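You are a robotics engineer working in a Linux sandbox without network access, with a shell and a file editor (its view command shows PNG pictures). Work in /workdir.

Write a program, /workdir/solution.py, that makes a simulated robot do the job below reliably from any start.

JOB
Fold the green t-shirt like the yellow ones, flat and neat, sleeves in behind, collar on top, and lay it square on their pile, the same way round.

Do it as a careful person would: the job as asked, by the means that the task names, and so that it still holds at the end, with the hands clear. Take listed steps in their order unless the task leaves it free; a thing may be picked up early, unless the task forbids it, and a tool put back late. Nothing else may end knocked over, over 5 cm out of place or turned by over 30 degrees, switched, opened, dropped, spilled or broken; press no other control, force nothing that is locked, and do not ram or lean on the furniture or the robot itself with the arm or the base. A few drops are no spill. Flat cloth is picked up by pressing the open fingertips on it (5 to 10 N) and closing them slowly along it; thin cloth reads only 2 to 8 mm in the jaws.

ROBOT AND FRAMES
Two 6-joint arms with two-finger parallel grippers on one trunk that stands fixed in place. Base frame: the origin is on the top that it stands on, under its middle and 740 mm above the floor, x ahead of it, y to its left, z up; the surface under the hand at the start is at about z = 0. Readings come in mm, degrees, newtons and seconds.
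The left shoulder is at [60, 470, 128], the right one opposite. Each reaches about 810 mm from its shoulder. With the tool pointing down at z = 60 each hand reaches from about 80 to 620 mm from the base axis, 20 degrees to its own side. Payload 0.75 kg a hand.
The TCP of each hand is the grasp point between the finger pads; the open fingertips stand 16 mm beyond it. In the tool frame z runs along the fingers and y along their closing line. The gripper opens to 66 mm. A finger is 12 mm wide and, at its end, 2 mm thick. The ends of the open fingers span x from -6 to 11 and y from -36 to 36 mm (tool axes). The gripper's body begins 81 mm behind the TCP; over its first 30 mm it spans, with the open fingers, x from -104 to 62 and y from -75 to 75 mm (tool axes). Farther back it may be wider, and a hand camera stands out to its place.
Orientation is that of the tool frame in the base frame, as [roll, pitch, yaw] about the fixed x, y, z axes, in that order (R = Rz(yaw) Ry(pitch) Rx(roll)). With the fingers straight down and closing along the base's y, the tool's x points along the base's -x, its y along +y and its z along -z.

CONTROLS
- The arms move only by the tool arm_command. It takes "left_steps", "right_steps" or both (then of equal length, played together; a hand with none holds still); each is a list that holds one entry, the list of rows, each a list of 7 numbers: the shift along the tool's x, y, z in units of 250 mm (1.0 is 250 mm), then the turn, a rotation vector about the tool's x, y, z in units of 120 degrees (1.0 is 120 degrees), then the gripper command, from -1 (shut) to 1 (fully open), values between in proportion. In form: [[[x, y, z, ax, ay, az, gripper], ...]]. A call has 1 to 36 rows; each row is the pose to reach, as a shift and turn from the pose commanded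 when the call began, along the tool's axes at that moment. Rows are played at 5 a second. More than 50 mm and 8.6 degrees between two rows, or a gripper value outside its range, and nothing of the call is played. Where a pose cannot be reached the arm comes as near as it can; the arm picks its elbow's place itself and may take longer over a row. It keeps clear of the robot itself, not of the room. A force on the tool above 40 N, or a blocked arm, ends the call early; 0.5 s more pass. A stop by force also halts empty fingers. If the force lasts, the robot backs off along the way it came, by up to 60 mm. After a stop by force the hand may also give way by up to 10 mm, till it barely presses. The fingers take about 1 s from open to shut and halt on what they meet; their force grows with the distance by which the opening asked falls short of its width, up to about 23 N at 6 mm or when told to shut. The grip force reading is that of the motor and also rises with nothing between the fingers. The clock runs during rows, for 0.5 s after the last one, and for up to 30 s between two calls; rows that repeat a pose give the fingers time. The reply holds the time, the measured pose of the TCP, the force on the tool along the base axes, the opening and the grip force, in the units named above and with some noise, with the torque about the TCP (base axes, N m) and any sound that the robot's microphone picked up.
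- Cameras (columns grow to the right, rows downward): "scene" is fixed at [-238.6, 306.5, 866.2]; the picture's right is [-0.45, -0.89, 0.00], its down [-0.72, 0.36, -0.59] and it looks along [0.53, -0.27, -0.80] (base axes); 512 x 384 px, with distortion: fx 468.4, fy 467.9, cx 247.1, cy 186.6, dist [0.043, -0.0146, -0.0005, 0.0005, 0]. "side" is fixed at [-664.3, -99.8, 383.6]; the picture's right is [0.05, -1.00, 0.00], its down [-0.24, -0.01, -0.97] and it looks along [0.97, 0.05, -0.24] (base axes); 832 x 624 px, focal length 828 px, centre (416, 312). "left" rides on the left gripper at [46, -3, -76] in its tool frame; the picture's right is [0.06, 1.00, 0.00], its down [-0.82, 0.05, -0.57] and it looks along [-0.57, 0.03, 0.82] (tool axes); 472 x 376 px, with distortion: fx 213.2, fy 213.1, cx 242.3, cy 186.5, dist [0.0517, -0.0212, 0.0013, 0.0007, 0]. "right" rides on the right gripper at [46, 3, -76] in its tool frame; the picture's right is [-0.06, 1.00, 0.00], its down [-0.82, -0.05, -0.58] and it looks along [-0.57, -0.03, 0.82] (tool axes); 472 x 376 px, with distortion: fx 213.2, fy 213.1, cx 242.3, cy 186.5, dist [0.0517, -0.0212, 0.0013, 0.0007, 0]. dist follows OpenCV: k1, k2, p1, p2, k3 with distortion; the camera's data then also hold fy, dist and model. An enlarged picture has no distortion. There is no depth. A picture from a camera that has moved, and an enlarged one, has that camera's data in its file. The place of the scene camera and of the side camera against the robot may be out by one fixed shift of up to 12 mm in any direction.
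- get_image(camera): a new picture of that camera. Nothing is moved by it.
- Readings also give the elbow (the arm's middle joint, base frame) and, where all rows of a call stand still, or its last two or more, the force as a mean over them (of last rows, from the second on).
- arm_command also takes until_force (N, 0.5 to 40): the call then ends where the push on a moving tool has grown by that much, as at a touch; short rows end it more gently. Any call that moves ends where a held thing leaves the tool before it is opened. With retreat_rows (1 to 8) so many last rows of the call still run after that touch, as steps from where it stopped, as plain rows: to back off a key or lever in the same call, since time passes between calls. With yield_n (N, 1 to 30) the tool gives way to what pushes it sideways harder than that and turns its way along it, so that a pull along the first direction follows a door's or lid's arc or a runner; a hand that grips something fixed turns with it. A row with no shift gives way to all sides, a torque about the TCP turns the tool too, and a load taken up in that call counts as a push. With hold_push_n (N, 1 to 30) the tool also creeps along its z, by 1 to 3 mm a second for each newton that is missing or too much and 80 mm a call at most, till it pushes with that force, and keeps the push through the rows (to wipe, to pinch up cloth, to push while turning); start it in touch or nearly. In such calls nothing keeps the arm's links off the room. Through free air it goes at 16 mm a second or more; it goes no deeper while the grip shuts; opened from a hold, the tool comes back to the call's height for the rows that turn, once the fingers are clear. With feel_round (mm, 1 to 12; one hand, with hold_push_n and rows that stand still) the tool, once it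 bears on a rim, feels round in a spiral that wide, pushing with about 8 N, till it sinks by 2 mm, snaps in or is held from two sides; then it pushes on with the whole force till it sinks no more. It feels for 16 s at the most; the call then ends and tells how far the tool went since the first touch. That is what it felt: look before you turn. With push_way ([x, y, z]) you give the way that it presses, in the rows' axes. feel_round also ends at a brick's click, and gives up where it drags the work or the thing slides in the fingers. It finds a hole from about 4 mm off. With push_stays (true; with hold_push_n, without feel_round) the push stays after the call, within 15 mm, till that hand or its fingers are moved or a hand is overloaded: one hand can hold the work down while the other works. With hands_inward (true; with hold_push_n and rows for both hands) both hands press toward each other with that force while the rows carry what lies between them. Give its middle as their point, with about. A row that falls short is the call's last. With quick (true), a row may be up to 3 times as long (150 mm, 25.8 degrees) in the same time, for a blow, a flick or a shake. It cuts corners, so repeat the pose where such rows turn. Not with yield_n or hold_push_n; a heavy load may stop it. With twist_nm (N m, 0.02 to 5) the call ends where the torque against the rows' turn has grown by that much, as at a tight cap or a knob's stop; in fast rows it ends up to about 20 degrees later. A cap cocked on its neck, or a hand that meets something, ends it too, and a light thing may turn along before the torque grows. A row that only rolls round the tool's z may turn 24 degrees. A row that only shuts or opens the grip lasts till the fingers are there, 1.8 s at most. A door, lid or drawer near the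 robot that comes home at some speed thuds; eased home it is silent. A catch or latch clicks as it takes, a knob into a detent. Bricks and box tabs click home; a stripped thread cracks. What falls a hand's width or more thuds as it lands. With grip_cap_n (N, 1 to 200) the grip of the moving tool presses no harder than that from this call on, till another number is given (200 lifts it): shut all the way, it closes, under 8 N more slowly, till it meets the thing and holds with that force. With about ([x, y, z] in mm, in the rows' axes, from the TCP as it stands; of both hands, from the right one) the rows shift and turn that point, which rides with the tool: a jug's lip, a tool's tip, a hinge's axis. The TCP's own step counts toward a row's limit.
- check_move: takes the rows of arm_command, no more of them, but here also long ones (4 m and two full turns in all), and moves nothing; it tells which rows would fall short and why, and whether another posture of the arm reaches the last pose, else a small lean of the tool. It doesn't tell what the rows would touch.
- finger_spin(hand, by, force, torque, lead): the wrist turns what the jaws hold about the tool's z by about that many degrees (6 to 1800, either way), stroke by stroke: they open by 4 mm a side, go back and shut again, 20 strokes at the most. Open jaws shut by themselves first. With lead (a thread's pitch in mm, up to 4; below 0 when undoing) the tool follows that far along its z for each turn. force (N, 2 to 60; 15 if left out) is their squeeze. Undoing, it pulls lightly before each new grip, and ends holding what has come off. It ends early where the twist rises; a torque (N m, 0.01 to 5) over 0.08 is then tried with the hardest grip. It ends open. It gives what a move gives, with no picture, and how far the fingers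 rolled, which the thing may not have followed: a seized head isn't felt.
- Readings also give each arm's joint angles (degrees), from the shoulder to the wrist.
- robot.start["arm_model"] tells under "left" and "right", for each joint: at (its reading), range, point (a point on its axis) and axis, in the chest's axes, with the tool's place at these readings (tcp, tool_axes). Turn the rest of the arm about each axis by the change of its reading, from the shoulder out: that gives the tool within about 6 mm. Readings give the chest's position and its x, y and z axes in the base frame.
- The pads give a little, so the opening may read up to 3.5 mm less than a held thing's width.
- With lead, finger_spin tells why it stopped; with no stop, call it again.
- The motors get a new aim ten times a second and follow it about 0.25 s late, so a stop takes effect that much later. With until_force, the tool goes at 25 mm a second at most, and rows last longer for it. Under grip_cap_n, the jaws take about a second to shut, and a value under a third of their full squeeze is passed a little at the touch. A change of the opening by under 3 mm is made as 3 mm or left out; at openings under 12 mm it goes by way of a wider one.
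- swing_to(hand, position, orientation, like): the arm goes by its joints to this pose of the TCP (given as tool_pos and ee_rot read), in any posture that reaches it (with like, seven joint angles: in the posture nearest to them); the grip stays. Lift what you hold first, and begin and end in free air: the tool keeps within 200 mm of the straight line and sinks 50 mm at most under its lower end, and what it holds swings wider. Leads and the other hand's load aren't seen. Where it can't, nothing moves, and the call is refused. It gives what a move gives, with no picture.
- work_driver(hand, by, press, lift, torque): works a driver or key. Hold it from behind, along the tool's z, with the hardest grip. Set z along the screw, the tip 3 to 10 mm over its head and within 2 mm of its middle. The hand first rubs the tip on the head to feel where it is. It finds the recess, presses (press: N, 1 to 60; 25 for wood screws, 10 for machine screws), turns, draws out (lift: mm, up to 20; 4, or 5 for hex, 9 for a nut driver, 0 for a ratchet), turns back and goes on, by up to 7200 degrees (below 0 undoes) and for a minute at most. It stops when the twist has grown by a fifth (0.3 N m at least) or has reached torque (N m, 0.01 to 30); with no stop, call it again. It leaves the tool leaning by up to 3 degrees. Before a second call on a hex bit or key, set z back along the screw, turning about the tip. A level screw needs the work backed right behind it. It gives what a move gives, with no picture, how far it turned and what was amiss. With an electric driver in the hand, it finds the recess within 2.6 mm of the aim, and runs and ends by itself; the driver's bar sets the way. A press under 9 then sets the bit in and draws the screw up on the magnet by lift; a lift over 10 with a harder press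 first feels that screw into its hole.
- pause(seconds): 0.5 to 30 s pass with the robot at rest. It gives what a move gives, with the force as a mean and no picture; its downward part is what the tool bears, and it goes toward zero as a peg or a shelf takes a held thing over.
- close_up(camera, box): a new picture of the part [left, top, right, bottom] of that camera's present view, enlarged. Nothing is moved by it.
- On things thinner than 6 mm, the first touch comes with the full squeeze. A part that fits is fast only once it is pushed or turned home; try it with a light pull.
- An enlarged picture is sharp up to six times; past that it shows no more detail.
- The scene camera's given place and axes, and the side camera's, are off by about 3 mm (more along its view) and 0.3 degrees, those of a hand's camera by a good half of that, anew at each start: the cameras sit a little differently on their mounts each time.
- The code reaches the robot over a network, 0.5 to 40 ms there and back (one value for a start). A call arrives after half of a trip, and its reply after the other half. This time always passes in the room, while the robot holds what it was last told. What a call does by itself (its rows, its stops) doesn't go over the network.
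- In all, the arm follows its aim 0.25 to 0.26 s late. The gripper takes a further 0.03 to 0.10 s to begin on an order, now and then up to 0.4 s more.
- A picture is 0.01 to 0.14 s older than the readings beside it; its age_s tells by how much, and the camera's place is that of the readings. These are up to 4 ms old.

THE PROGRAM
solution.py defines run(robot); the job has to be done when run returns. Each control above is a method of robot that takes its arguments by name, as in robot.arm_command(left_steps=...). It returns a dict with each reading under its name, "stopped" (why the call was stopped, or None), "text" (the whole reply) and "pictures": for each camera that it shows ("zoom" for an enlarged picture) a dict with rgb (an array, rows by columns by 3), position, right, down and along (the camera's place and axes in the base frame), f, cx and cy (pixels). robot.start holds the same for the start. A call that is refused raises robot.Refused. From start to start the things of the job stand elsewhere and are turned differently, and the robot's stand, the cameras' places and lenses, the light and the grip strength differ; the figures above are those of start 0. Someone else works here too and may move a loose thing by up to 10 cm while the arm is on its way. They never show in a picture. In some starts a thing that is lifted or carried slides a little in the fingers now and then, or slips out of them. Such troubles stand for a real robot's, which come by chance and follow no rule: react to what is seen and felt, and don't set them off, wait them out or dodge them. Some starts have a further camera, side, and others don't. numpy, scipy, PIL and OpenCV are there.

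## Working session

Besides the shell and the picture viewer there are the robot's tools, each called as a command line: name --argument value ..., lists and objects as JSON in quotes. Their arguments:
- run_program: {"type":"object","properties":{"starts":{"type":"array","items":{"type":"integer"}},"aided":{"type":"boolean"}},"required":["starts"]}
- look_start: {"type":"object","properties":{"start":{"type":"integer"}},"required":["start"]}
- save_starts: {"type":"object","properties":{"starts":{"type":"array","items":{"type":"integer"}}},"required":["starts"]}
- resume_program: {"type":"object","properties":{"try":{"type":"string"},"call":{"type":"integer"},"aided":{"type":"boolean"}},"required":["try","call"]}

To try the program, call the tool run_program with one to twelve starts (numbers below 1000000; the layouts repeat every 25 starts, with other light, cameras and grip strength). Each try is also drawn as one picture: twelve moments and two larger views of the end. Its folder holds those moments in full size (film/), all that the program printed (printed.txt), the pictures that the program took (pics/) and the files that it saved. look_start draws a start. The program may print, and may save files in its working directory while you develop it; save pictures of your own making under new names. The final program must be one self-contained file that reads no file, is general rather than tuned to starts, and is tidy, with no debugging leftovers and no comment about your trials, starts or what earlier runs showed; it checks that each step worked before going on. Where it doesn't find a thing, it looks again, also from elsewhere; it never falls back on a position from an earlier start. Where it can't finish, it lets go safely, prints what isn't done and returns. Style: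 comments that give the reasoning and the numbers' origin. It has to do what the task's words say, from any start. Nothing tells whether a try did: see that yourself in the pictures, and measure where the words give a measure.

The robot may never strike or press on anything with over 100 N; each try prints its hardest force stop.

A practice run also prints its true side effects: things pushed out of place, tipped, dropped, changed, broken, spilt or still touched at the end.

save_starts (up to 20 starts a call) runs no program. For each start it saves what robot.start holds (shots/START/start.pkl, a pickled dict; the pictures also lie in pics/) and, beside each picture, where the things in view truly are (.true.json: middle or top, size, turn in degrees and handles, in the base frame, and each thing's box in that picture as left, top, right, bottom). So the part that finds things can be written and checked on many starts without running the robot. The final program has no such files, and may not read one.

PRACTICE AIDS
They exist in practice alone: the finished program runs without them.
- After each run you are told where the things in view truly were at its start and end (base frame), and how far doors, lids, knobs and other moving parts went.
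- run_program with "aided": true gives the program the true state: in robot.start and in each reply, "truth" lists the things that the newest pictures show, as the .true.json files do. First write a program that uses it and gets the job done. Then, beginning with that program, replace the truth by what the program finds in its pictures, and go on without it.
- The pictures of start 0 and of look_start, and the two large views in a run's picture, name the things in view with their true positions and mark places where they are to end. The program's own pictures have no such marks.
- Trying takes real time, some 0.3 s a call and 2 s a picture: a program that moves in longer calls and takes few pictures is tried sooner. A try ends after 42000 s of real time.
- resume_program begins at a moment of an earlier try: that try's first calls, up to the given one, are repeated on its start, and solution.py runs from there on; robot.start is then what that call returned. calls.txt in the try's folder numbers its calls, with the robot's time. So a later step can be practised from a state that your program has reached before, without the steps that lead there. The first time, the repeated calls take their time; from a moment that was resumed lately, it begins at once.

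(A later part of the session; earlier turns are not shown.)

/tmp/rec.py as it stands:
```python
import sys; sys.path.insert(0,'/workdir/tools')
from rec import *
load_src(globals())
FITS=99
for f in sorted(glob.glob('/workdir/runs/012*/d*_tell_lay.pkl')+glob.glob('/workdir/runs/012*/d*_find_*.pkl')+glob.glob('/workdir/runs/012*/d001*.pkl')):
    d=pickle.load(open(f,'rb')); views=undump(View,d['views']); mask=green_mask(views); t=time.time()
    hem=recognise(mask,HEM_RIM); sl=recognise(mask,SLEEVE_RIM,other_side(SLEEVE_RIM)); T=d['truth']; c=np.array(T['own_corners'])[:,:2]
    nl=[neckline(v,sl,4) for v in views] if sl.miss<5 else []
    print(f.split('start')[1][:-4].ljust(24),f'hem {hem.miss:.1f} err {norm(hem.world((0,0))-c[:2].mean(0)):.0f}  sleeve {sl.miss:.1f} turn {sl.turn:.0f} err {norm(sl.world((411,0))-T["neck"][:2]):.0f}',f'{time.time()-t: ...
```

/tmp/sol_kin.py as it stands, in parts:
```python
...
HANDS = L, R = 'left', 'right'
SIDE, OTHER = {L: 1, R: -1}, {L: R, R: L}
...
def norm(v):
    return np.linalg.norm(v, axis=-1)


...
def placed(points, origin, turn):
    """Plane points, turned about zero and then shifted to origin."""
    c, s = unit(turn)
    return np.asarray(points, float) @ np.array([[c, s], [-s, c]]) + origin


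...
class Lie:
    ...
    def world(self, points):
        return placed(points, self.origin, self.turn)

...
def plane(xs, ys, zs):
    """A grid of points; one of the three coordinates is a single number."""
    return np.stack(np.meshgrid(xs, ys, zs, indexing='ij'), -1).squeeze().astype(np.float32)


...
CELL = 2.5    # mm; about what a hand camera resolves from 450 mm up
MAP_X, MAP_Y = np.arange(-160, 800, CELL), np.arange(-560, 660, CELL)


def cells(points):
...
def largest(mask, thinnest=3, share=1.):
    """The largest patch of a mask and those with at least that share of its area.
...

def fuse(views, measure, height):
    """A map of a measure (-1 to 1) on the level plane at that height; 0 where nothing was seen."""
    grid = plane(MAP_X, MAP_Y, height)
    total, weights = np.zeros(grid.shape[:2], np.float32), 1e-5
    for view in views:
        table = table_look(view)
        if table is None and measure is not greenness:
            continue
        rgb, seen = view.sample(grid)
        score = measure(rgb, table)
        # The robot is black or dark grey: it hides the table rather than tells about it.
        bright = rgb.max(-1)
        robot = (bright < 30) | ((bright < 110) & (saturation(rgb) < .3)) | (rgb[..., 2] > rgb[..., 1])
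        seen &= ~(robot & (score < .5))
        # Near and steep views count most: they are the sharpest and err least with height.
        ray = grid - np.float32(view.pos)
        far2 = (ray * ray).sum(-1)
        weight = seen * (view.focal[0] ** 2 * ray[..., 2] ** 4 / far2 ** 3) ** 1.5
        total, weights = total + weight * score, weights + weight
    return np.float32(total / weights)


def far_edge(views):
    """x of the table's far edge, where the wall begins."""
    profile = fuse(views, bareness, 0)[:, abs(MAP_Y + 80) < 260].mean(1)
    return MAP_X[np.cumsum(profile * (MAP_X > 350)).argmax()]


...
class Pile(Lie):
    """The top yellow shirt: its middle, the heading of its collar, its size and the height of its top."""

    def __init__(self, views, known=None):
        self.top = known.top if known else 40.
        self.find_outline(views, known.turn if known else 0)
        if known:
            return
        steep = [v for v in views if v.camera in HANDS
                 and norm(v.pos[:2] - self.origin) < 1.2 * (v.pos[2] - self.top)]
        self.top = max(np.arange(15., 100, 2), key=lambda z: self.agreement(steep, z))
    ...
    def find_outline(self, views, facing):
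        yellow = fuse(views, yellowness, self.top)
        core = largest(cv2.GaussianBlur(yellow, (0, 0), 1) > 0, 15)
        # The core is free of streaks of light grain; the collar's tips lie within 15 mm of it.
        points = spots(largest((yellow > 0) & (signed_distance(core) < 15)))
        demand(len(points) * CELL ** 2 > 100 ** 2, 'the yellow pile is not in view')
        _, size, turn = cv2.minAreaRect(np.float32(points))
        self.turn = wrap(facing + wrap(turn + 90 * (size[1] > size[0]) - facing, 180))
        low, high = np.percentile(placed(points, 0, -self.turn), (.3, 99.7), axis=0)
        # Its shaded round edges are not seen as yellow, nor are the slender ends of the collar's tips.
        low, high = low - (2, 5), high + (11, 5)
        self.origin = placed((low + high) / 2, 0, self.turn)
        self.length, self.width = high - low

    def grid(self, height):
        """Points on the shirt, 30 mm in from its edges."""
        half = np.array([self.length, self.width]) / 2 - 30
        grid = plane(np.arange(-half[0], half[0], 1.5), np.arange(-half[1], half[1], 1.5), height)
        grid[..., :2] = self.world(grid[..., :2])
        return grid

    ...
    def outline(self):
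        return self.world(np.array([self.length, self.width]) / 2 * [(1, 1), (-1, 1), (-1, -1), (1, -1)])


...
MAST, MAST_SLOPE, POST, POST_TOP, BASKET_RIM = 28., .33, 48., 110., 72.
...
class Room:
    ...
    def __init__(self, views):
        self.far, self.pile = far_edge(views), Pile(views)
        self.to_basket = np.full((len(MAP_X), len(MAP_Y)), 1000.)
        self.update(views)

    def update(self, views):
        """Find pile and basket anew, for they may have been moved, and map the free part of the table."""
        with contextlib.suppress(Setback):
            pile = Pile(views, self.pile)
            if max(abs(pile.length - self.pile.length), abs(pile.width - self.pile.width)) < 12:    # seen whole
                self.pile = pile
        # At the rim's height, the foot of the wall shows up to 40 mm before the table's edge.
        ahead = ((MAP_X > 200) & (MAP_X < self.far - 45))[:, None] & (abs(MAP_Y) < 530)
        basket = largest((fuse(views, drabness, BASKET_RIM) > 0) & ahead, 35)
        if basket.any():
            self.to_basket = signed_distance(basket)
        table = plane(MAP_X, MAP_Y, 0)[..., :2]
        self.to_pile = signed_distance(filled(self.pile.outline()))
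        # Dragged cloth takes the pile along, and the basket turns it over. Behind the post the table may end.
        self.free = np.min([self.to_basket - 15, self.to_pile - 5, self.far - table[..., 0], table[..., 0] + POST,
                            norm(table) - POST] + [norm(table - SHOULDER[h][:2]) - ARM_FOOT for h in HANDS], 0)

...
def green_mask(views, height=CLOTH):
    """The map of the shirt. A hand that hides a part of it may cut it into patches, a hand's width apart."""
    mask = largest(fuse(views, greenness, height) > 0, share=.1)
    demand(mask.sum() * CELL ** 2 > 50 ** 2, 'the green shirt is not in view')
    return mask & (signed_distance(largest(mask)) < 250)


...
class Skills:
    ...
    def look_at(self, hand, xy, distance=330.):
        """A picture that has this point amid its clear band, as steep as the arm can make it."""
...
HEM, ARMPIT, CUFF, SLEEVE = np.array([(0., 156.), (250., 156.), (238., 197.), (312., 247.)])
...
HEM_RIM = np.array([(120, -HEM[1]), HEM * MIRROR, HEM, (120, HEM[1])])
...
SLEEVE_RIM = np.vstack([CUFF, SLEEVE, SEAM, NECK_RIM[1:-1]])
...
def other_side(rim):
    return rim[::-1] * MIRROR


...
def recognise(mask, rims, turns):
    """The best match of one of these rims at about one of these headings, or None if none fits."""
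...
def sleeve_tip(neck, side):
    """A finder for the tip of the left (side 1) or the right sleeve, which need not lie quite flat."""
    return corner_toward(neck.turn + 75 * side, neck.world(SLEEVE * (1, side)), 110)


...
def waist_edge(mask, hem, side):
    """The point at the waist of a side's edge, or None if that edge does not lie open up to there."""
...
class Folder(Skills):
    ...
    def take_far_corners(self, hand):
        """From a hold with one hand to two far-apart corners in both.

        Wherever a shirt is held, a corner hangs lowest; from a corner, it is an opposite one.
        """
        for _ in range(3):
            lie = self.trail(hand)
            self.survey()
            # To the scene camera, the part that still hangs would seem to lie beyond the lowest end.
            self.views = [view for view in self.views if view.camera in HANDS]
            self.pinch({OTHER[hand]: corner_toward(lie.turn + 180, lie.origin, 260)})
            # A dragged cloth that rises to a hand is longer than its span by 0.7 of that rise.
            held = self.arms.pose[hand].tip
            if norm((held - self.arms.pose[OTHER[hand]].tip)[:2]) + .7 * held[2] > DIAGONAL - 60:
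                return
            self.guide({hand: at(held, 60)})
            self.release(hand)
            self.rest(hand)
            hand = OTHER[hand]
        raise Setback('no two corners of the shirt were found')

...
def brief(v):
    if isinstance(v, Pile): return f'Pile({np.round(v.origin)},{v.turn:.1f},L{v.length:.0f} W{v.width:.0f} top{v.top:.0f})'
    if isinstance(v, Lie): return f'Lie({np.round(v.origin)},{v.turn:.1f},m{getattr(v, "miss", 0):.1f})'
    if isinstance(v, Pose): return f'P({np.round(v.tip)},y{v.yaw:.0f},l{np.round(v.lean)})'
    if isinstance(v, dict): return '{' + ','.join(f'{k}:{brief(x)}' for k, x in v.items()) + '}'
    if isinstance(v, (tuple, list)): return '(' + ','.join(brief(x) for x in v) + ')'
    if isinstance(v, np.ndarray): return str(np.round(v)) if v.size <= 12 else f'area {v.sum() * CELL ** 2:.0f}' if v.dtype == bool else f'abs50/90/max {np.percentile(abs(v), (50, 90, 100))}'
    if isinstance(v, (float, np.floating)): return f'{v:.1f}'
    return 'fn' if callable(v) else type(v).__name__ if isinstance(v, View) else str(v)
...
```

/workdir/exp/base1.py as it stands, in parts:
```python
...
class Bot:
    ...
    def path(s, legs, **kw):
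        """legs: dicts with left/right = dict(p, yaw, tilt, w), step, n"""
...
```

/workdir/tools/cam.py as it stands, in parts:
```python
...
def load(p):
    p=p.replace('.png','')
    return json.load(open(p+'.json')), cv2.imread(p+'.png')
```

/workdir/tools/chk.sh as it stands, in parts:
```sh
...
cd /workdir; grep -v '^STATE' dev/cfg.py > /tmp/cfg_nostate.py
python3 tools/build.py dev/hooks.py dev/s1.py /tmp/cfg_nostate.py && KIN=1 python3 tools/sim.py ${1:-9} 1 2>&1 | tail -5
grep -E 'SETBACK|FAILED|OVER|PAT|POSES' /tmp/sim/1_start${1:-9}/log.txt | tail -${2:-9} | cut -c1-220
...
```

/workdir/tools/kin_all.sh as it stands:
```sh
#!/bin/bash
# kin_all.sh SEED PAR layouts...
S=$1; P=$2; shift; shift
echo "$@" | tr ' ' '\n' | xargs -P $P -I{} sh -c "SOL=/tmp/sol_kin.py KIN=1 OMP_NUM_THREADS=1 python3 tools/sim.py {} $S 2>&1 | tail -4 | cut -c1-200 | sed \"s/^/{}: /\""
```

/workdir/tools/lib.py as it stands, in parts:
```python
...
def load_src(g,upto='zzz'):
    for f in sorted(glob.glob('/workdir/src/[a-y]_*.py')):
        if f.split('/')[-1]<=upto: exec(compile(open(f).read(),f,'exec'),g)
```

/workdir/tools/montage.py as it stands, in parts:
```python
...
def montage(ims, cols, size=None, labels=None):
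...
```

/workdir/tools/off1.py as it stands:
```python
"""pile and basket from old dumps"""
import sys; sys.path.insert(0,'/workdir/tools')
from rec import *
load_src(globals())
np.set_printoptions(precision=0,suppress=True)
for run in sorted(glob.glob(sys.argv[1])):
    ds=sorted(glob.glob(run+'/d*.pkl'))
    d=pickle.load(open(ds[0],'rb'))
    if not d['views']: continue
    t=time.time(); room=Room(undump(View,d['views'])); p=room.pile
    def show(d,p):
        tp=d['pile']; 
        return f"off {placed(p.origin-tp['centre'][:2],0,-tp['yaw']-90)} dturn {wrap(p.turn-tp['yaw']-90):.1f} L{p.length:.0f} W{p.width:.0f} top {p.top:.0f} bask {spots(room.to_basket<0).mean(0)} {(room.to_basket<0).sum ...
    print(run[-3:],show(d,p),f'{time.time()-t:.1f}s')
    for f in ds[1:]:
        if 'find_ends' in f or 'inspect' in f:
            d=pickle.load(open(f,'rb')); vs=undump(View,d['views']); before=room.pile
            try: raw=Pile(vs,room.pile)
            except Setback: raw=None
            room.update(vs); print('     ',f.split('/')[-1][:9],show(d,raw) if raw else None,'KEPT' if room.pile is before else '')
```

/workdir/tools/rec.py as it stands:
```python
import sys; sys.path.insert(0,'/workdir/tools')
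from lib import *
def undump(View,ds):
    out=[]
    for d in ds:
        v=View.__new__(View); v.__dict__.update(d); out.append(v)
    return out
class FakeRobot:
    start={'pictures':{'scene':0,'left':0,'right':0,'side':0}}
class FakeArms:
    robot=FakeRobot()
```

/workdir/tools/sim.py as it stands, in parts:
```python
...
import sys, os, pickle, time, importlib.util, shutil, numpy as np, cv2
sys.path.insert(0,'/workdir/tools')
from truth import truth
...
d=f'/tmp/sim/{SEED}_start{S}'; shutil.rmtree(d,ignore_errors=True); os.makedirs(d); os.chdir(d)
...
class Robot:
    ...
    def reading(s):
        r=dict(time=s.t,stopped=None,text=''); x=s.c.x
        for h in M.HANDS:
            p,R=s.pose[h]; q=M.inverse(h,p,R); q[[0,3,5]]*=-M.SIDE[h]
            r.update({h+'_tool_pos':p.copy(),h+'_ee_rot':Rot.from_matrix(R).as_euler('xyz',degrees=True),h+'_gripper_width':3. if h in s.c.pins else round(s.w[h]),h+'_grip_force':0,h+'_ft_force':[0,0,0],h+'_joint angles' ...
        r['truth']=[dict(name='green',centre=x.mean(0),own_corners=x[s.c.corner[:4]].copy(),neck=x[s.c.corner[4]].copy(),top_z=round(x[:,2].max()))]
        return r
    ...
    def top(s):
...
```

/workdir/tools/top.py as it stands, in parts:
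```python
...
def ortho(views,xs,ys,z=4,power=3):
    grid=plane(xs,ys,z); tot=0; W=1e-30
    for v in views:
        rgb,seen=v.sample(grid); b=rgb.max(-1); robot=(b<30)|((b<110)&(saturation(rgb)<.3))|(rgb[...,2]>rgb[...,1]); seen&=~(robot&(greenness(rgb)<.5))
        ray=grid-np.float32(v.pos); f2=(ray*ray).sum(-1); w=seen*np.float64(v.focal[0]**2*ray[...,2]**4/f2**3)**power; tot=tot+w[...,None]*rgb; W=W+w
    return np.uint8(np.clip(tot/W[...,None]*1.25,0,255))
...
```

View /workdir/view/sheet.jpg

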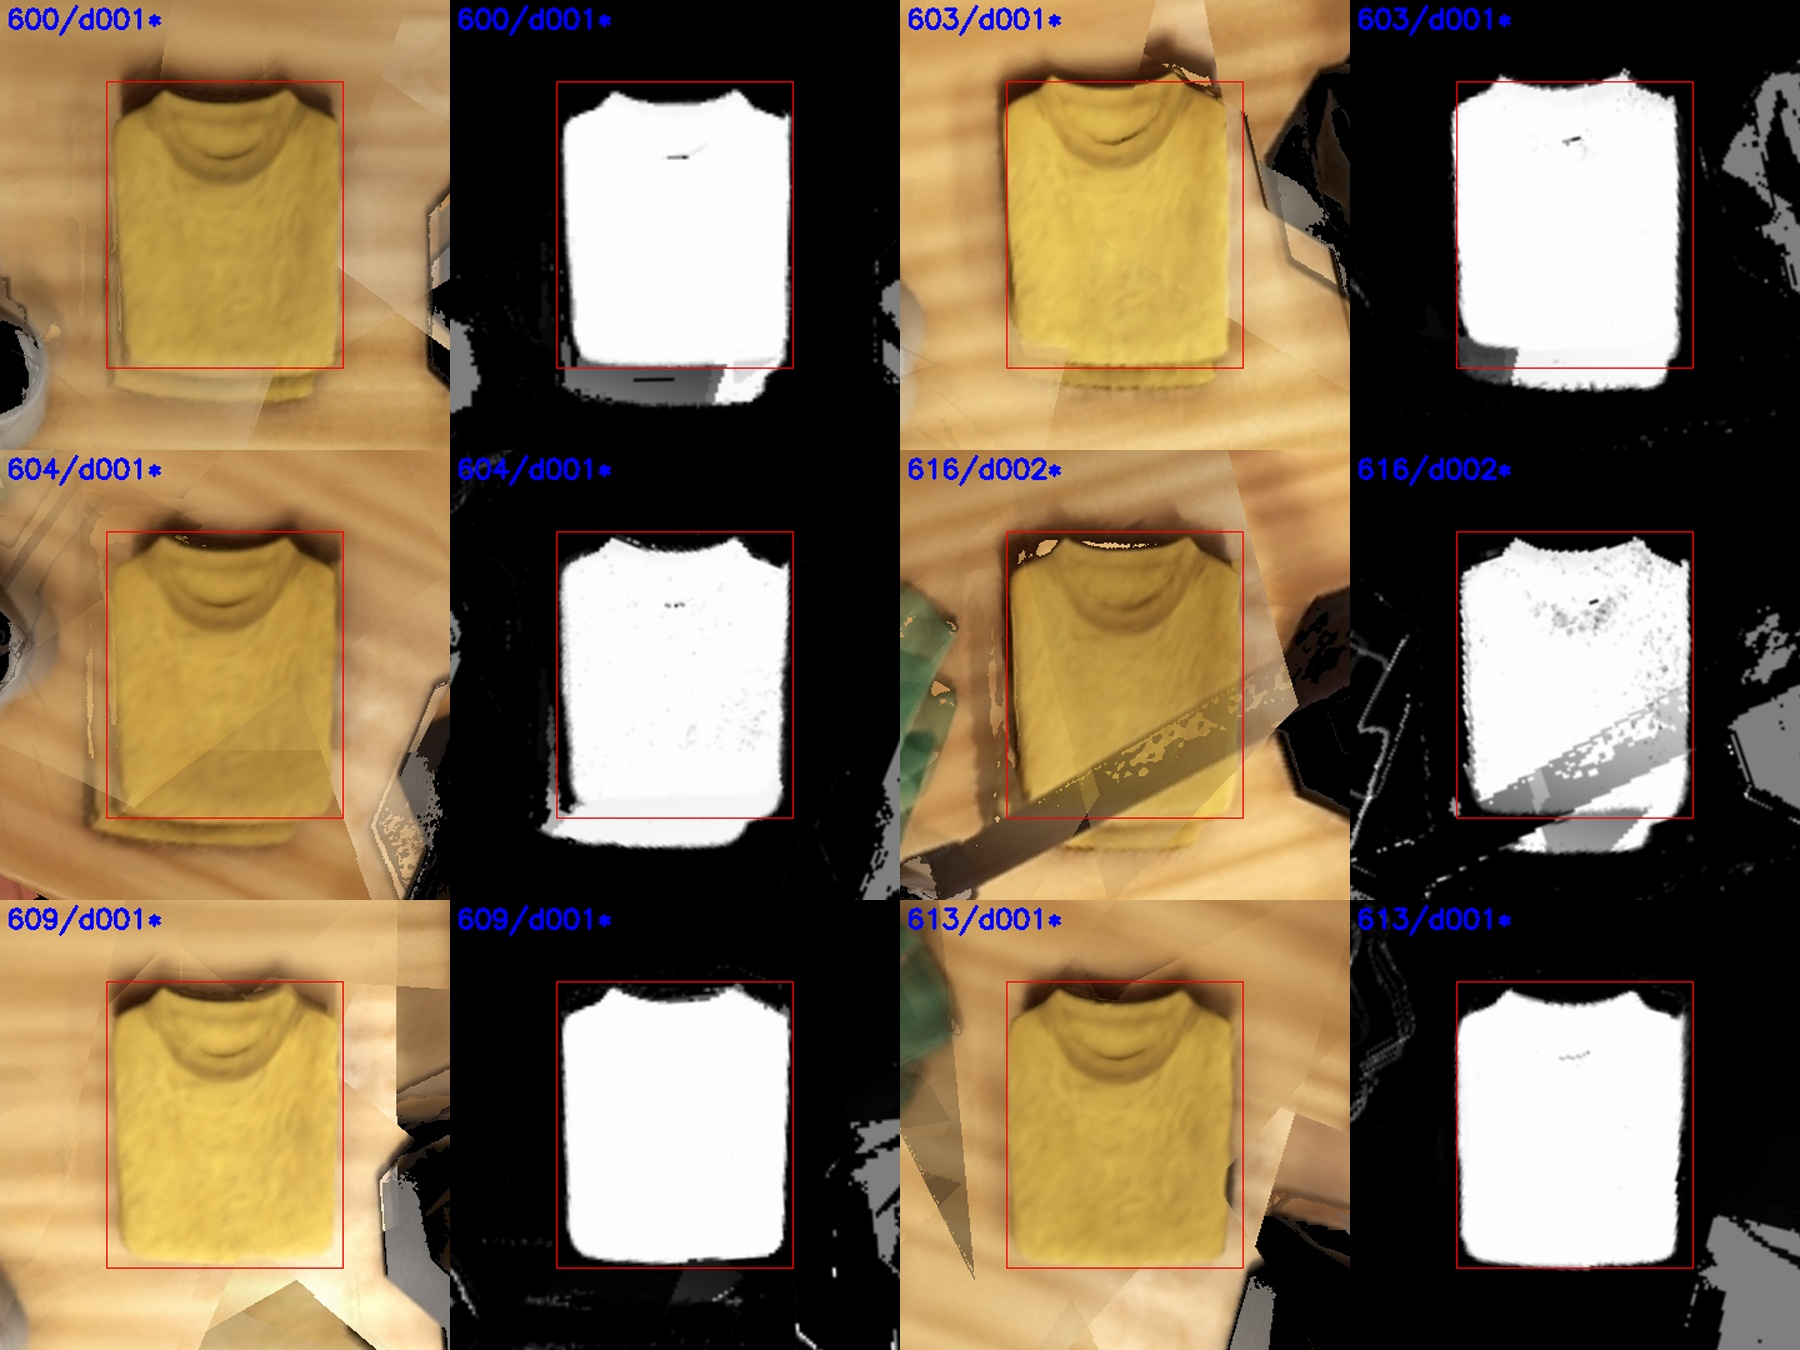

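```bash
cd /workdir; pkill -f kin_all.sh; pkill -f tools/sim.py; pkill xargs; sed -i "s/h+'_gripper_width':3. if/h+'_gripper_width':6. if/" tools/sim.py
grep -vE '#|guide|POSES|SNAP' /tmp/sim/0_start10/log.txt | cut -c1-150 | sed -n 1,60p
cat > tools/off3.py <<'EOF'
"""basket pictures from old dumps"""
import sys; sys.path.insert(0,'/workdir/tools')
from top import *
ims=[]
for f in sys.argv[1:]:
    f=glob.glob(f)[0]; d=pickle.load(open(f,'rb')); vs=undump(View,d['views'])
    far=far_edge(undump(View,pickle.load(open(glob.glob(f.rsplit('/',1)[0]+'/d001*')[0],'rb'))['views']))
    im=ortho(vs,MAP_X,MAP_Y,72,1.5)[...,::-1].copy(); dr=fuse(vs,drabness,BASKET_RIM); ahead = ((MAP_X > 200) & (MAP_X < far - 45))[:, None] & (abs(MAP_Y) < 530)
    b=largest((dr>0)&ahead,35); im[b&~ndimage.binary_erosion(b)]=(0,0,255); im2=np.uint8(np.repeat((127+127*dr)[...,None],3,-1))
    for x in (im,im2):
        x=x[::-1,::-1].copy(); cv2.putText(x,f.split('start')[-1][:9],(5,22),0,.7,(255,0,0),2); ims.append(x)
cv2.imwrite('view/sheet.jpg',montage(ims,4,(488,384)))
EOF
OMP_NUM_THREADS=1 python3 tools/off3.py 'runs/016_start613/d001*' 'runs/016_start613/d002*' 'runs/016_start613/d022*' 'runs/016_start604/d002*' 'runs/016_start600/d002*' 'runs/016_start616/d042*'
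```

```text
> get_bearings () t=0 real=2
  ROOM Pile([ 202. -138.],8.9,L233 W191 top39) basket [493. 421.] None None
> work () t=19 real=21
  > spread ((),False) t=19 real=21
    > look_over () t=19 real=21
      ROOM Pile([ 202. -138.],8.9,L233 W191 top39) basket [476. 427.] None None
    = recognise 1 None
    = recognise 2 None
    > take_corner (()) t=25 real=26
      > pinch ({left:fn}) t=25 real=26
        > nip ({left:P([ 55. 113.   0.],y-118,l[ -9. -18.])},5.0) t=27 real=29
    < take_corner left
    > shake_out (left) t=32 real=29
      > take_far_corners (left) t=32 real=29
        > trail (left) t=32 real=29
          > hoist (left,[235.  78.]) t=32 real=29
        < trail Lie([218.  88.],150.0,m0.0)
        > pinch ({right:fn}) t=41 real=31
          SETBACK the green shirt is not in view
    > recover (the green shirt is not in view) t=41 real=31
      > release () t=41 real=31
      > release (left) t=46 real=32
    > look_over () t=51 real=32
      ROOM Pile([ 202. -138.],8.9,L233 W191 top39) basket [476. 427.] None None
    = recognise 1 None
    = recognise 2 None
    > take_corner (()) t=56 real=37
      > pinch ({left:fn}) t=56 real=38
        > nip ({left:P([ 52. 173.   0.],y-51,l[ 0. -0.])},5.0) t=58 real=40
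    < take_corner left
    > shake_out (left) t=62 real=40
      > take_far_corners (left) t=62 real=40
        > trail (left) t=62 real=40
          > hoist (left,[235.  78.]) t=62 real=40
        < trail Lie([218.  88.],150.0,m0.0)
        > pinch ({right:fn}) t=71 real=42
          SETBACK the green shirt is not in view
    > recover (the green shirt is not in view) t=71 real=42
      > release () t=71 real=42
      > release (left) t=77 real=42
    > look_over () t=81 real=43
      ROOM Pile([ 202. -138.],8.9,L233 W191 top39) basket [476. 427.] None None
    = recognise 1 None
    = recognise 2 None
    > take_corner (()) t=86 real=47
      > pinch ({left:fn}) t=86 real=48
        > nip ({left:P([ 52. 173.   0.],y-51,l[ 0. -0.])},5.0) t=88 real=50
    < take_corner left
    > shake_out (left) t=92 real=50
      > take_far_corners (left) t=92 real=50
        > trail (left) t=92 real=50
          > hoist (left,[235.  78.]) t=92 real=51
        < trail Lie([218.  88.],150.0,m0.0)
        > pinch ({right:fn}) t=101 real=52
          SETBACK the green shirt is not in view
    > recover (the green shirt is not in view) t=101 real=52
      > release () t=101 real=52
      > release (left) t=107 real=53
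    > look_over () t=111 real=54
      ROOM Pile([ 202. -138.],8.9,L233 W191 top39) basket [476. 427.] None None
```

View /workdir/view/sheet.jpg

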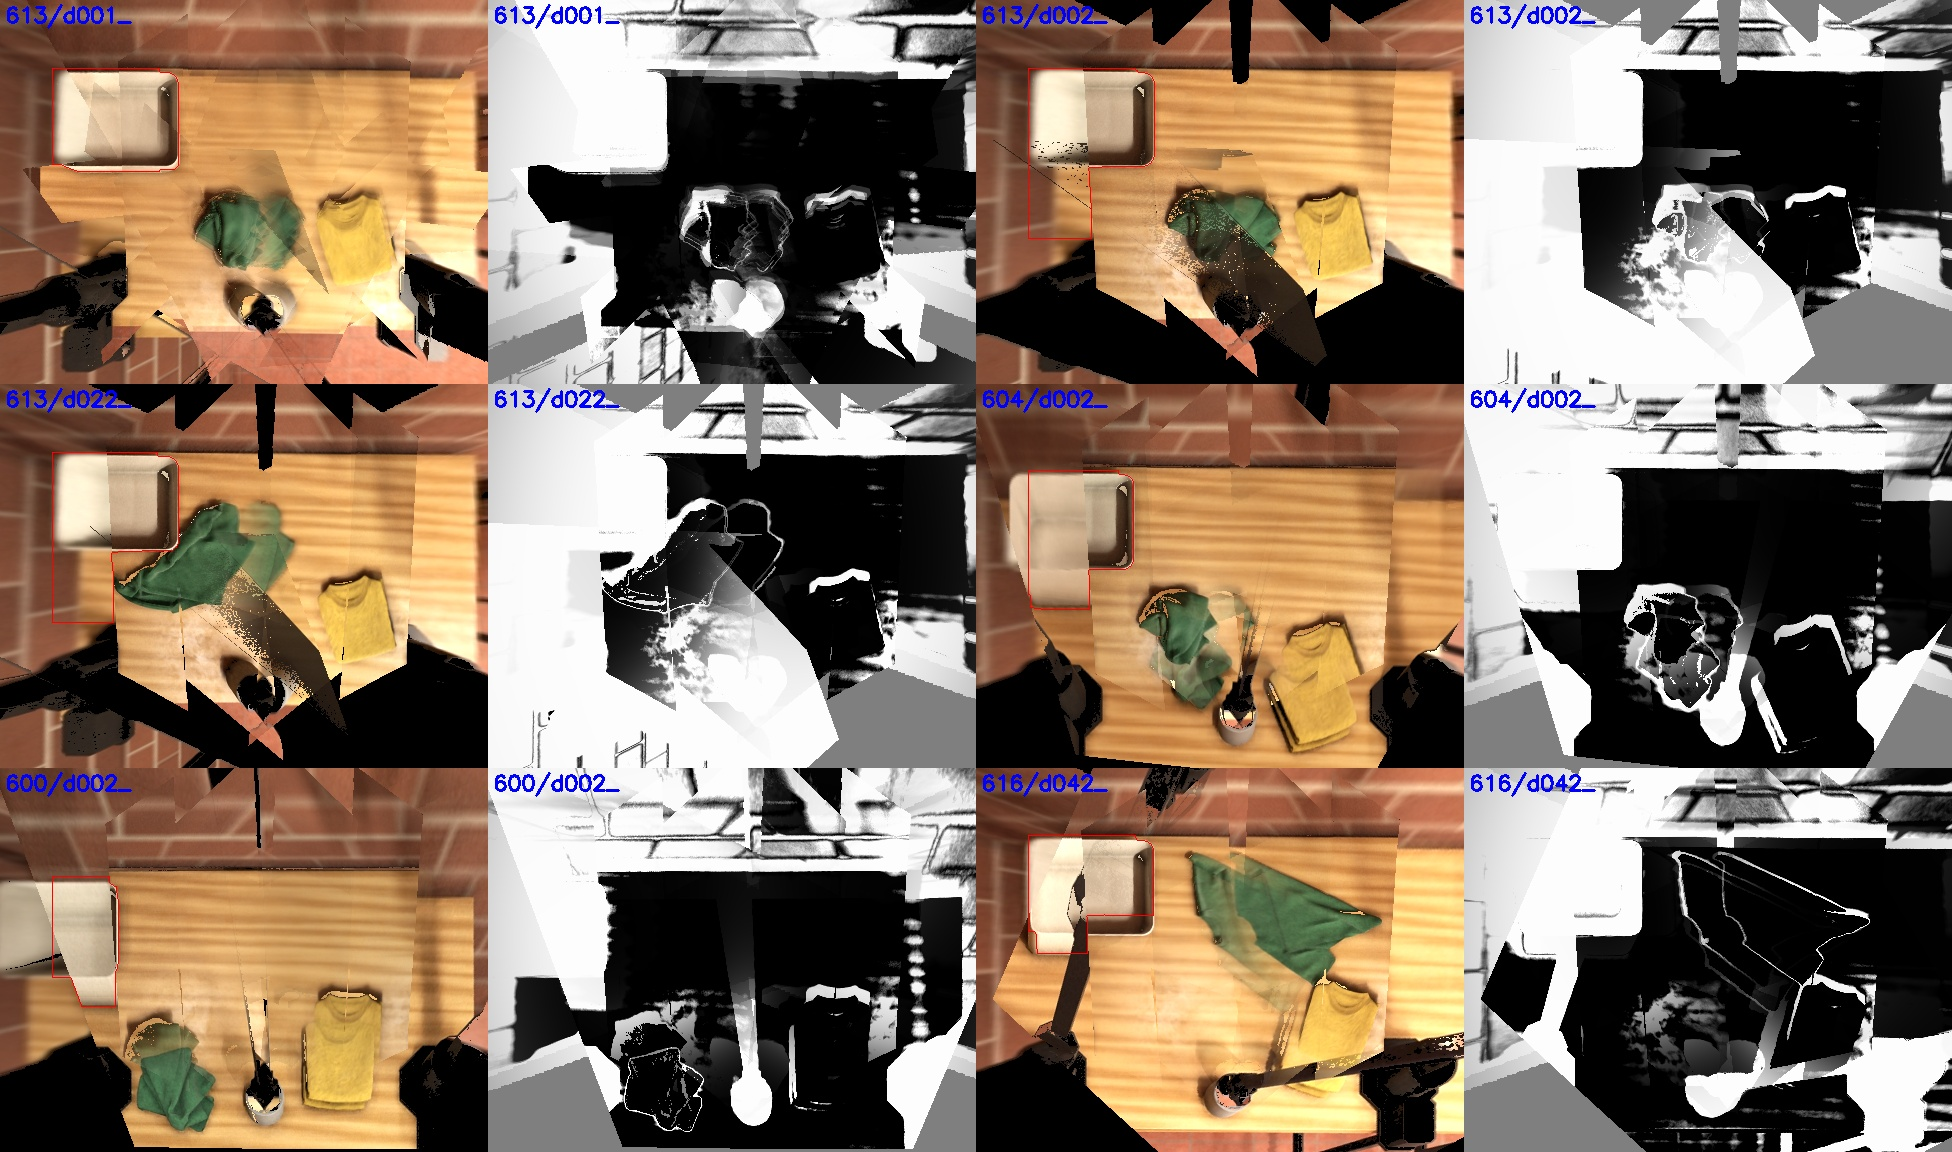

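```bash
cd /workdir; python3 - <<'EOF'
def sub(f,a,b):
    s=open(f).read(); assert s.count(a)==1,(f,a,s.count(a)); open(f,'w').write(s.replace(a,b))
E='src/e_see.py'
sub(E,'''def fuse(views, measure, height):
    """A map of a measure (-1 to 1) on the level plane at that height; 0 where nothing was seen."""
    grid = plane(MAP_X, MAP_Y, height)
    total, weights = np.zeros(grid.shape[:2], np.float32), 1e-5
''','''def fuse(views, measure, height, before=None):
    """A map of a measure (-1 to 1) on the level plane at that height; 0 where nothing was seen.

    An earlier map counts as much as a hand's view at 50 degrees from the vertical.
    """
    grid = plane(MAP_X, MAP_Y, height)
    total, weights = (np.zeros(grid.shape[:2]), 1e-5) if before is None else (4e-3 * before, 4e-3)
''')
sub(E,'''        low, high = low - (2, 5), high + (11, 5)
        self.origin = placed((low + high) / 2, 0, self.turn)
        self.length, self.width = high - low
''','''        low, high = low - (2, 5), high + (11, 5)
        self.whole = high[0] - low[0] > FOLDED[0] - 14 and abs(high[1] - low[1] - FOLDED[1]) < 14
        # Where only the scene camera sees the near end, that end's face seems to add to the length.
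        low[0] = max(low[0], high[0] - FOLDED[0] - 3)
        self.origin = placed((low + high) / 2, 0, self.turn)
''')
sub(E,'''    """The top yellow shirt: its middle, the heading of its collar, its size and the height of its top."""
''','''    """The top yellow shirt: its middle, the heading of its collar and the height of its top."""
''')
sub(E,"half = np.array([self.length, self.width]) / 2 - 30","half = FOLDED / 2 - 30")
sub(E,"self.world(np.array([self.length, self.width]) / 2 * [","self.world(FOLDED / 2 * [")
sub(E,'''MAP_X, MAP_Y = np.arange(-160, 800, CELL), np.arange(-560, 660, CELL)
''','''MAP_X, MAP_Y = np.arange(-160, 800, CELL), np.arange(-560, 660, CELL)
FOLDED = np.array([229., 189.])    # length and width of a folded yellow shirt
''')
F='src/f_room.py'
sub(F,'''        self.to_basket = np.full((len(MAP_X), len(MAP_Y)), 1000.)
''','''        self.drab, self.to_basket = None, np.full((len(MAP_X), len(MAP_Y)), 1000.)
''')
sub(F,'''            if max(abs(pile.length - self.pile.length), abs(pile.width - self.pile.width)) < 12:    # seen whole
''','''            if pile.whole:
''')
sub(F,'''        basket = largest((fuse(views, drabness, BASKET_RIM) > 0) & ahead, 35)
''','''        self.drab = fuse(views, drabness, BASKET_RIM, self.drab)
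        basket = largest((cv2.GaussianBlur(self.drab, (0, 0), 2) > 0) & ahead, 35)
''')
I='src/i_job.py'
s=open(I).read()
s=s.replace("pile.length","FOLDED[0]").replace("pile.width","FOLDED[1]"); open(I,'w').write(s)
sub(I,'''            self.views = [view for view in self.views if view.camera in HANDS]
''','''            self.views = [view for view in self.views if view.camera in HANDS]
            self.views += self.look_at(OTHER[hand], lie.origin)
''')
H='dev/hooks.py'
sub(H,"L{v.length:.0f} W{v.width:.0f} top","{v.whole} top")
s=open('tools/off1.py').read().replace("L{p.length:.0f} W{p.width:.0f}","{p.whole}"); open('tools/off1.py','w').write(s)
EOF
grep -n "FOLDED" src/i_job.py | cut -c1-200
python3 tools/build.py dev/hooks.py; cp solution.py /tmp/sol_kin.py
nohup bash tools/kin_all.sh 0 1 10 18 2 4 20 13 7 11 23 24 3 5 19 > /tmp/kin0.txt 2>&1 &
OMP_NUM_THREADS=1 python3 tools/off1.py 'runs/016_start6[01][0346]' | awk 'NR%2==1 || /s$/'
```

```text
227:        self.pat(R, at(pile.world((25 - FOLDED[0] / 2, 22 - FOLDED[1] / 2)), pile.top + 8), pile.turn)
243:        right, left = edges(mask, pile, np.arange(25 - FOLDED[0] / 2, FOLDED[0] / 2 - 45, 10))
244:        near = ends(mask, pile, np.arange(25 - FOLDED[1] / 2, FOLDED[1] / 2 - 25, 10))[0]
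251:                left - FOLDED[1] / 2, right + FOLDED[1] / 2, near + FOLDED[0] / 2, tips[0] - FOLDED[0] / 2
254:                abs(np.median(left - right) - FOLDED[1]), abs(tips[0] - np.median(near) - FOLDED[0])) > NEAT,
600 off [-3. -2.] dturn 1.0 True top 35 bask [399. 442.] 442 13.8s
      d018_find off [-3. -2.] dturn 1.0 True top 35 bask [382. 442.] 486 
      d044_find off [-2. -1.] dturn 0.2 True top 35 bask [380. 441.] 497 
603 off [10.  7.] dturn 1.1 True top 35 bask [410. 447.] 425 13.4s
      d012_find off [12.  6.] dturn 1.1 True top 35 bask [381. 449.] 511 
      d024_find off [12.  6.] dturn 1.2 True top 35 bask [380. 449.] 511 
      d040_find off [12.  6.] dturn 1.1 True top 35 bask [381. 448.] 516 
604 off [-1.  4.] dturn -1.1 True top 31 bask [455. 395.] 684 12.3s
      d020_find off [-1. -3.] dturn -4.0 True top 31 bask [427. 407.] 803 
613 off [-0.  5.] dturn -0.3 True top 35 bask [499. 370.] 815 10.2s
      d012_find off [0. 4.] dturn 0.1 True top 35 bask [501. 372.] 800 
      d028_find off [-0.  4.] dturn -1.0 True top 35 bask [454. 386.] 1032 
      d041_find off [-0.  4.] dturn -1.0 True top 35 bask [448. 393.] 1056 
616 off [-2.  1.] dturn 0.6 True top 35 bask [500. 370.] 825 11.7s
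      d002_find off [-2. -1.] dturn 1.5 True top 35 bask [490. 380.] 874 
      d022_find off [-2.  1.] dturn 1.0 True top 35 bask [491. 379.] 871 
      d042_find off [-2.  1.] dturn 0.6 True top 35 bask [490. 380.] 875 
```

```bash
cd /workdir; python3 - <<'EOF'
def sub(f,a,b):
    s=open(f).read(); assert s.count(a)==1,(f,a,s.count(a)); open(f,'w').write(s.replace(a,b))
F='src/f_room.py'
sub(F,"self.drab, self.to_basket = None, np.full((len(MAP_X), len(MAP_Y)), 1000.)","self.drab = fuse(views, drabness, BASKET_RIM)\n        self.to_basket = np.full(self.drab.shape, 1000.)")
sub(F,'''        self.drab = fuse(views, drabness, BASKET_RIM, self.drab)
        basket = largest((cv2.GaussianBlur(self.drab, (0, 0), 2) > 0) & ahead, 35)
''','''        drab = cv2.GaussianBlur(fuse(views, drabness, BASKET_RIM, self.drab), (0, 0), 2)
        basket = largest((drab > 0) & ahead, 35)
''')
EOF
cat > tools/off4.py <<'EOF'
"""recognition on old dumps"""
import sys; sys.path.insert(0,'/workdir/tools')
from rec import *
load_src(globals())
np.set_printoptions(precision=0,suppress=True)
FITS=99
for pat in sys.argv[1:]:
  for f in sorted(glob.glob(pat)):
    d=pickle.load(open(f,'rb')); vs=undump(View,d['views']); t=d['truth']; C=np.array(t['own_corners'])[:,:2]; N=np.array(t['neck'][:2])
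    try: mask=green_mask(vs)
    except Setback: continue
    hem=recognise(mask,[HEM_RIM],range(-55,56,5)); neck=recognise(mask,[SLEEVE_RIM,other_side(SLEEVE_RIM)],range(0,360,5))
    he=max(norm(C[:2]-hem.world(HEM*(1,s))).min() for s in(-1,1)); w=[waist_edge(mask,hem,s) for s in(-1,1)]
    out=f"{f.split('start')[-1][:8]} open {t['lies_open']:.2f} hem {hem.miss:4.1f} err {he:3.0f} "+(f"turn {hem.turn:.0f} waist {w[0]} {w[1]}" if hem.miss<4.8 else '')
    out=out.ljust(90)+f" neck {neck.miss:4.1f} err {norm(neck.world((411,0))-N):3.0f}"
    if neck.miss<4.8:
        e=[]
        for s in(-1,1):
            try: p=sleeve_tip(neck,s)(mask)[0]; e.append(f'{norm(C-p).argmin()}:{norm(C-p).min():.0f}')
            except Setback: e.append('none')
        out+=f' turn {neck.turn:.0f} tips {e}'
    print(out)
EOF
OMP_NUM_THREADS=1 python3 tools/off4.py 'runs/016_*/d*find_ends.pkl'; cat /tmp/kin0.txt
```

```text
600/d002 open 0.22 hem 10.5 err 224                                                        neck  8.5 err 130
600/d018 open 0.36 hem  7.3 err 295                                                        neck  8.2 err 160
600/d028 open 0.36 hem  7.3 err 292                                                        neck  6.6 err 285
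600/d044 open 0.54 hem  7.2 err 168                                                        neck  2.9 err  82 turn -157 tips ['3:9', '2:18']
600/d050 open 0.40 hem  8.0 err 198                                                        neck  7.2 err 138
601/d002 open 0.22 hem 10.4 err 225                                                        neck  8.7 err 135
601/d012 open 0.64 hem  8.4 err 211                                                        neck  2.0 err   3 turn 141 tips ['3:24', '2:4']
601/d018 open 0.67 hem  3.5 err  22 turn -4 waist [ 203. -154.] [202. 156.]                neck  5.4 err 137
601/d024 open 0.85 hem  5.2 err  43                                                        neck  6.4 err 102
601/d030 open 0.92 hem  3.6 err  34 turn -34 waist [ 201. -156.] [203. 158.]               neck  3.5 err   8 turn -36 tips ['2:9', '3:19']
602/d002 open 0.22 hem 11.7 err 212                                                        neck  9.6 err 173
602/d015 open 0.65 hem  7.4 err 210                                                        neck  3.6 err   9 turn 128 tips ['3:25', '2:16']
602/d021 open 0.74 hem  2.4 err  24 turn -12 waist [ 201. -162.] [203. 158.]               neck  6.5 err 138
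602/d027 open 0.90 hem  2.4 err  21 turn -10 waist [ 203. -157.] [202. 154.]               neck  4.5 err  76 turn -23 tips ['2:32', '3:40']
603/d002 open 0.22 hem 10.6 err 213                                                        neck  8.7 err 142
603/d012 open 0.63 hem  8.8 err 341                                                        neck  2.5 err  12 turn 144 tips ['3:9', '2:16']
603/d018 open 0.71 hem  2.1 err  17 turn 1 waist [ 203. -155.] [202. 159.]                 neck  6.2 err 128
603/d024 open 0.82 hem  7.1 err  60                                                        neck  5.0 err  70
603/d030 open 0.90 hem  5.3 err  45                                                        neck  5.4 err 397
603/d040 open 0.59 hem  4.7 err  19 turn -59 waist [ 203. -155.] None                      neck  6.3 err 134
603/d046 open 0.87 hem  4.9 err  21                                                        neck  5.3 err   7
604/d002 open 0.22 hem 10.6 err 218                                                        neck  8.6 err 135
604/d020 open 0.77 hem  1.9 err  10 turn -16 waist [ 204. -157.] [201. 153.]               neck  6.4 err 276
604/d029 open 0.91 hem  1.8 err   7 turn -47 waist [ 202. -157.] [203. 159.]               neck  4.5 err  57 turn -38 tips ['2:28', '3:21']
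609/d002 open 0.22 hem 11.5 err 222                                                        neck 10.3 err 161
609/d012 open 0.65 hem  8.0 err 213                                                        neck  1.9 err   3 turn 142 tips ['3:10', '2:8']
609/d018 open 0.70 hem  1.0 err   8 turn 9 waist [ 203. -150.] [202. 156.]                 neck  6.0 err 138
609/d024 open 0.92 hem  1.4 err   3 turn -39 waist [ 203. -156.] [202. 163.]               neck  3.7 err   6 turn -41 tips ['2:19', '3:36']
613/d002 open 0.22 hem 11.3 err 208                                                        neck  9.5 err 212
613/d012 open 0.57 hem  7.6 err 164                                                        neck  5.2 err  75
613/d022 open 0.48 hem 10.6 err 312                                                        neck  3.9 err   5 turn -157 tips ['3:27', '2:17']
613/d028 open 0.31 hem  8.0 err 171                                                        neck  4.4 err 100 turn -137 tips ['3:6', 'none']
613/d038 open 0.57 hem  7.8 err  66                                                        neck  4.2 err 104 turn -118 tips ['none', '3:55']
613/d041 open 0.57 hem  9.2 err 136                                                        neck  4.2 err 104 turn -118 tips ['none', '3:55']
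615/d002 open 0.21 hem 10.9 err 226                                                        neck  8.9 err 123
615/d012 open 0.67 hem  7.6 err 145                                                        neck  2.4 err  11 turn 138 tips ['3:23', '2:17']
615/d018 open 0.72 hem  1.7 err   8 turn -0 waist [ 203. -155.] [203. 156.]                neck  6.7 err 204
615/d024 open 0.91 hem  1.9 err   9 turn -12 waist [ 204. -159.] [202. 154.]               neck  5.1 err   8
616/d002 open 0.22 hem 10.4 err 231                                                        neck  8.8 err 135
616/d012 open 0.66 hem  8.6 err 138                                                        neck  2.5 err   7 turn 112 tips ['3:24', '2:11']
616/d022 open 0.64 hem  7.7 err 238                                                        neck  2.1 err   6 turn 113 tips ['3:20', '2:8']
616/d032 open 0.57 hem 10.4 err  70                                                        neck  2.0 err   6 turn 115 tips ['2:27', '3:18']
616/d042 open 0.57 hem  8.0 err 191                                                        neck  2.5 err   4 turn 117 tips ['2:24', '3:14']
617/d002 open 0.22 hem 10.9 err 218                                                        neck  8.6 err 135
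617/d018 open 0.56 hem  7.6 err 250                                                        neck  2.6 err  10 turn -134 tips ['3:14', '2:60']
617/d024 open 0.62 hem  4.6 err   9 turn 10 waist [ 208. -145.] [198. 130.]                neck  5.2 err 252
617/d030 open 0.91 hem  1.3 err   3 turn -38 waist [ 203. -167.] [202. 155.]               neck  4.6 err   7 turn -36 tips ['2:31', '3:33']
619/d002 open 0.22 hem 10.9 err 226                                                        neck  9.4 err 193
619/d018 open 0.51 hem  8.0 err 202                                                        neck  1.8 err   6 turn -147 tips ['3:5', '2:22']
619/d024 open 0.66 hem  3.7 err  29 turn 5 waist [ 203. -162.] [202. 140.]                 neck  5.0 err 188
619/d030 open 0.92 hem  3.0 err  13 turn -28 waist [ 203. -167.] [202. 149.]               neck  3.5 err  23 turn -31 tips ['2:15', '3:38']
622/d002 open 0.22 hem 10.6 err 221                                                        neck  9.3 err 186
622/d018 open 0.78 hem  2.3 err  18 turn -2 waist [ 203. -159.] [201. 160.]                neck  6.5 err 247
622/d024 open 0.89 hem  2.2 err  17 turn -22 waist [ 203. -157.] [201. 154.]               neck  5.1 err  65
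10: The shirt lies folded on the pile.
10: 10 0 robot s 165 real 68 extent on pile [-114.  -93.] [113.  93.] neck [101.  20.] hems [[74.0, 32.0], [74.0, -32.0]]
18: The shirt lies folded on the pile.
18: 18 0 robot s 164 real 61 extent on pile [-114.  -93.] [113.  93.] neck [101.  20.] hems [[74.0, 32.0], [74.0, -32.0]]
2: The shirt lies folded on the pile.
2: 2 0 robot s 171 real 66 extent on pile [-114.  -93.] [113.  93.] neck [101.  20.] hems [[74.0, 32.0], [74.0, -32.0]]
```

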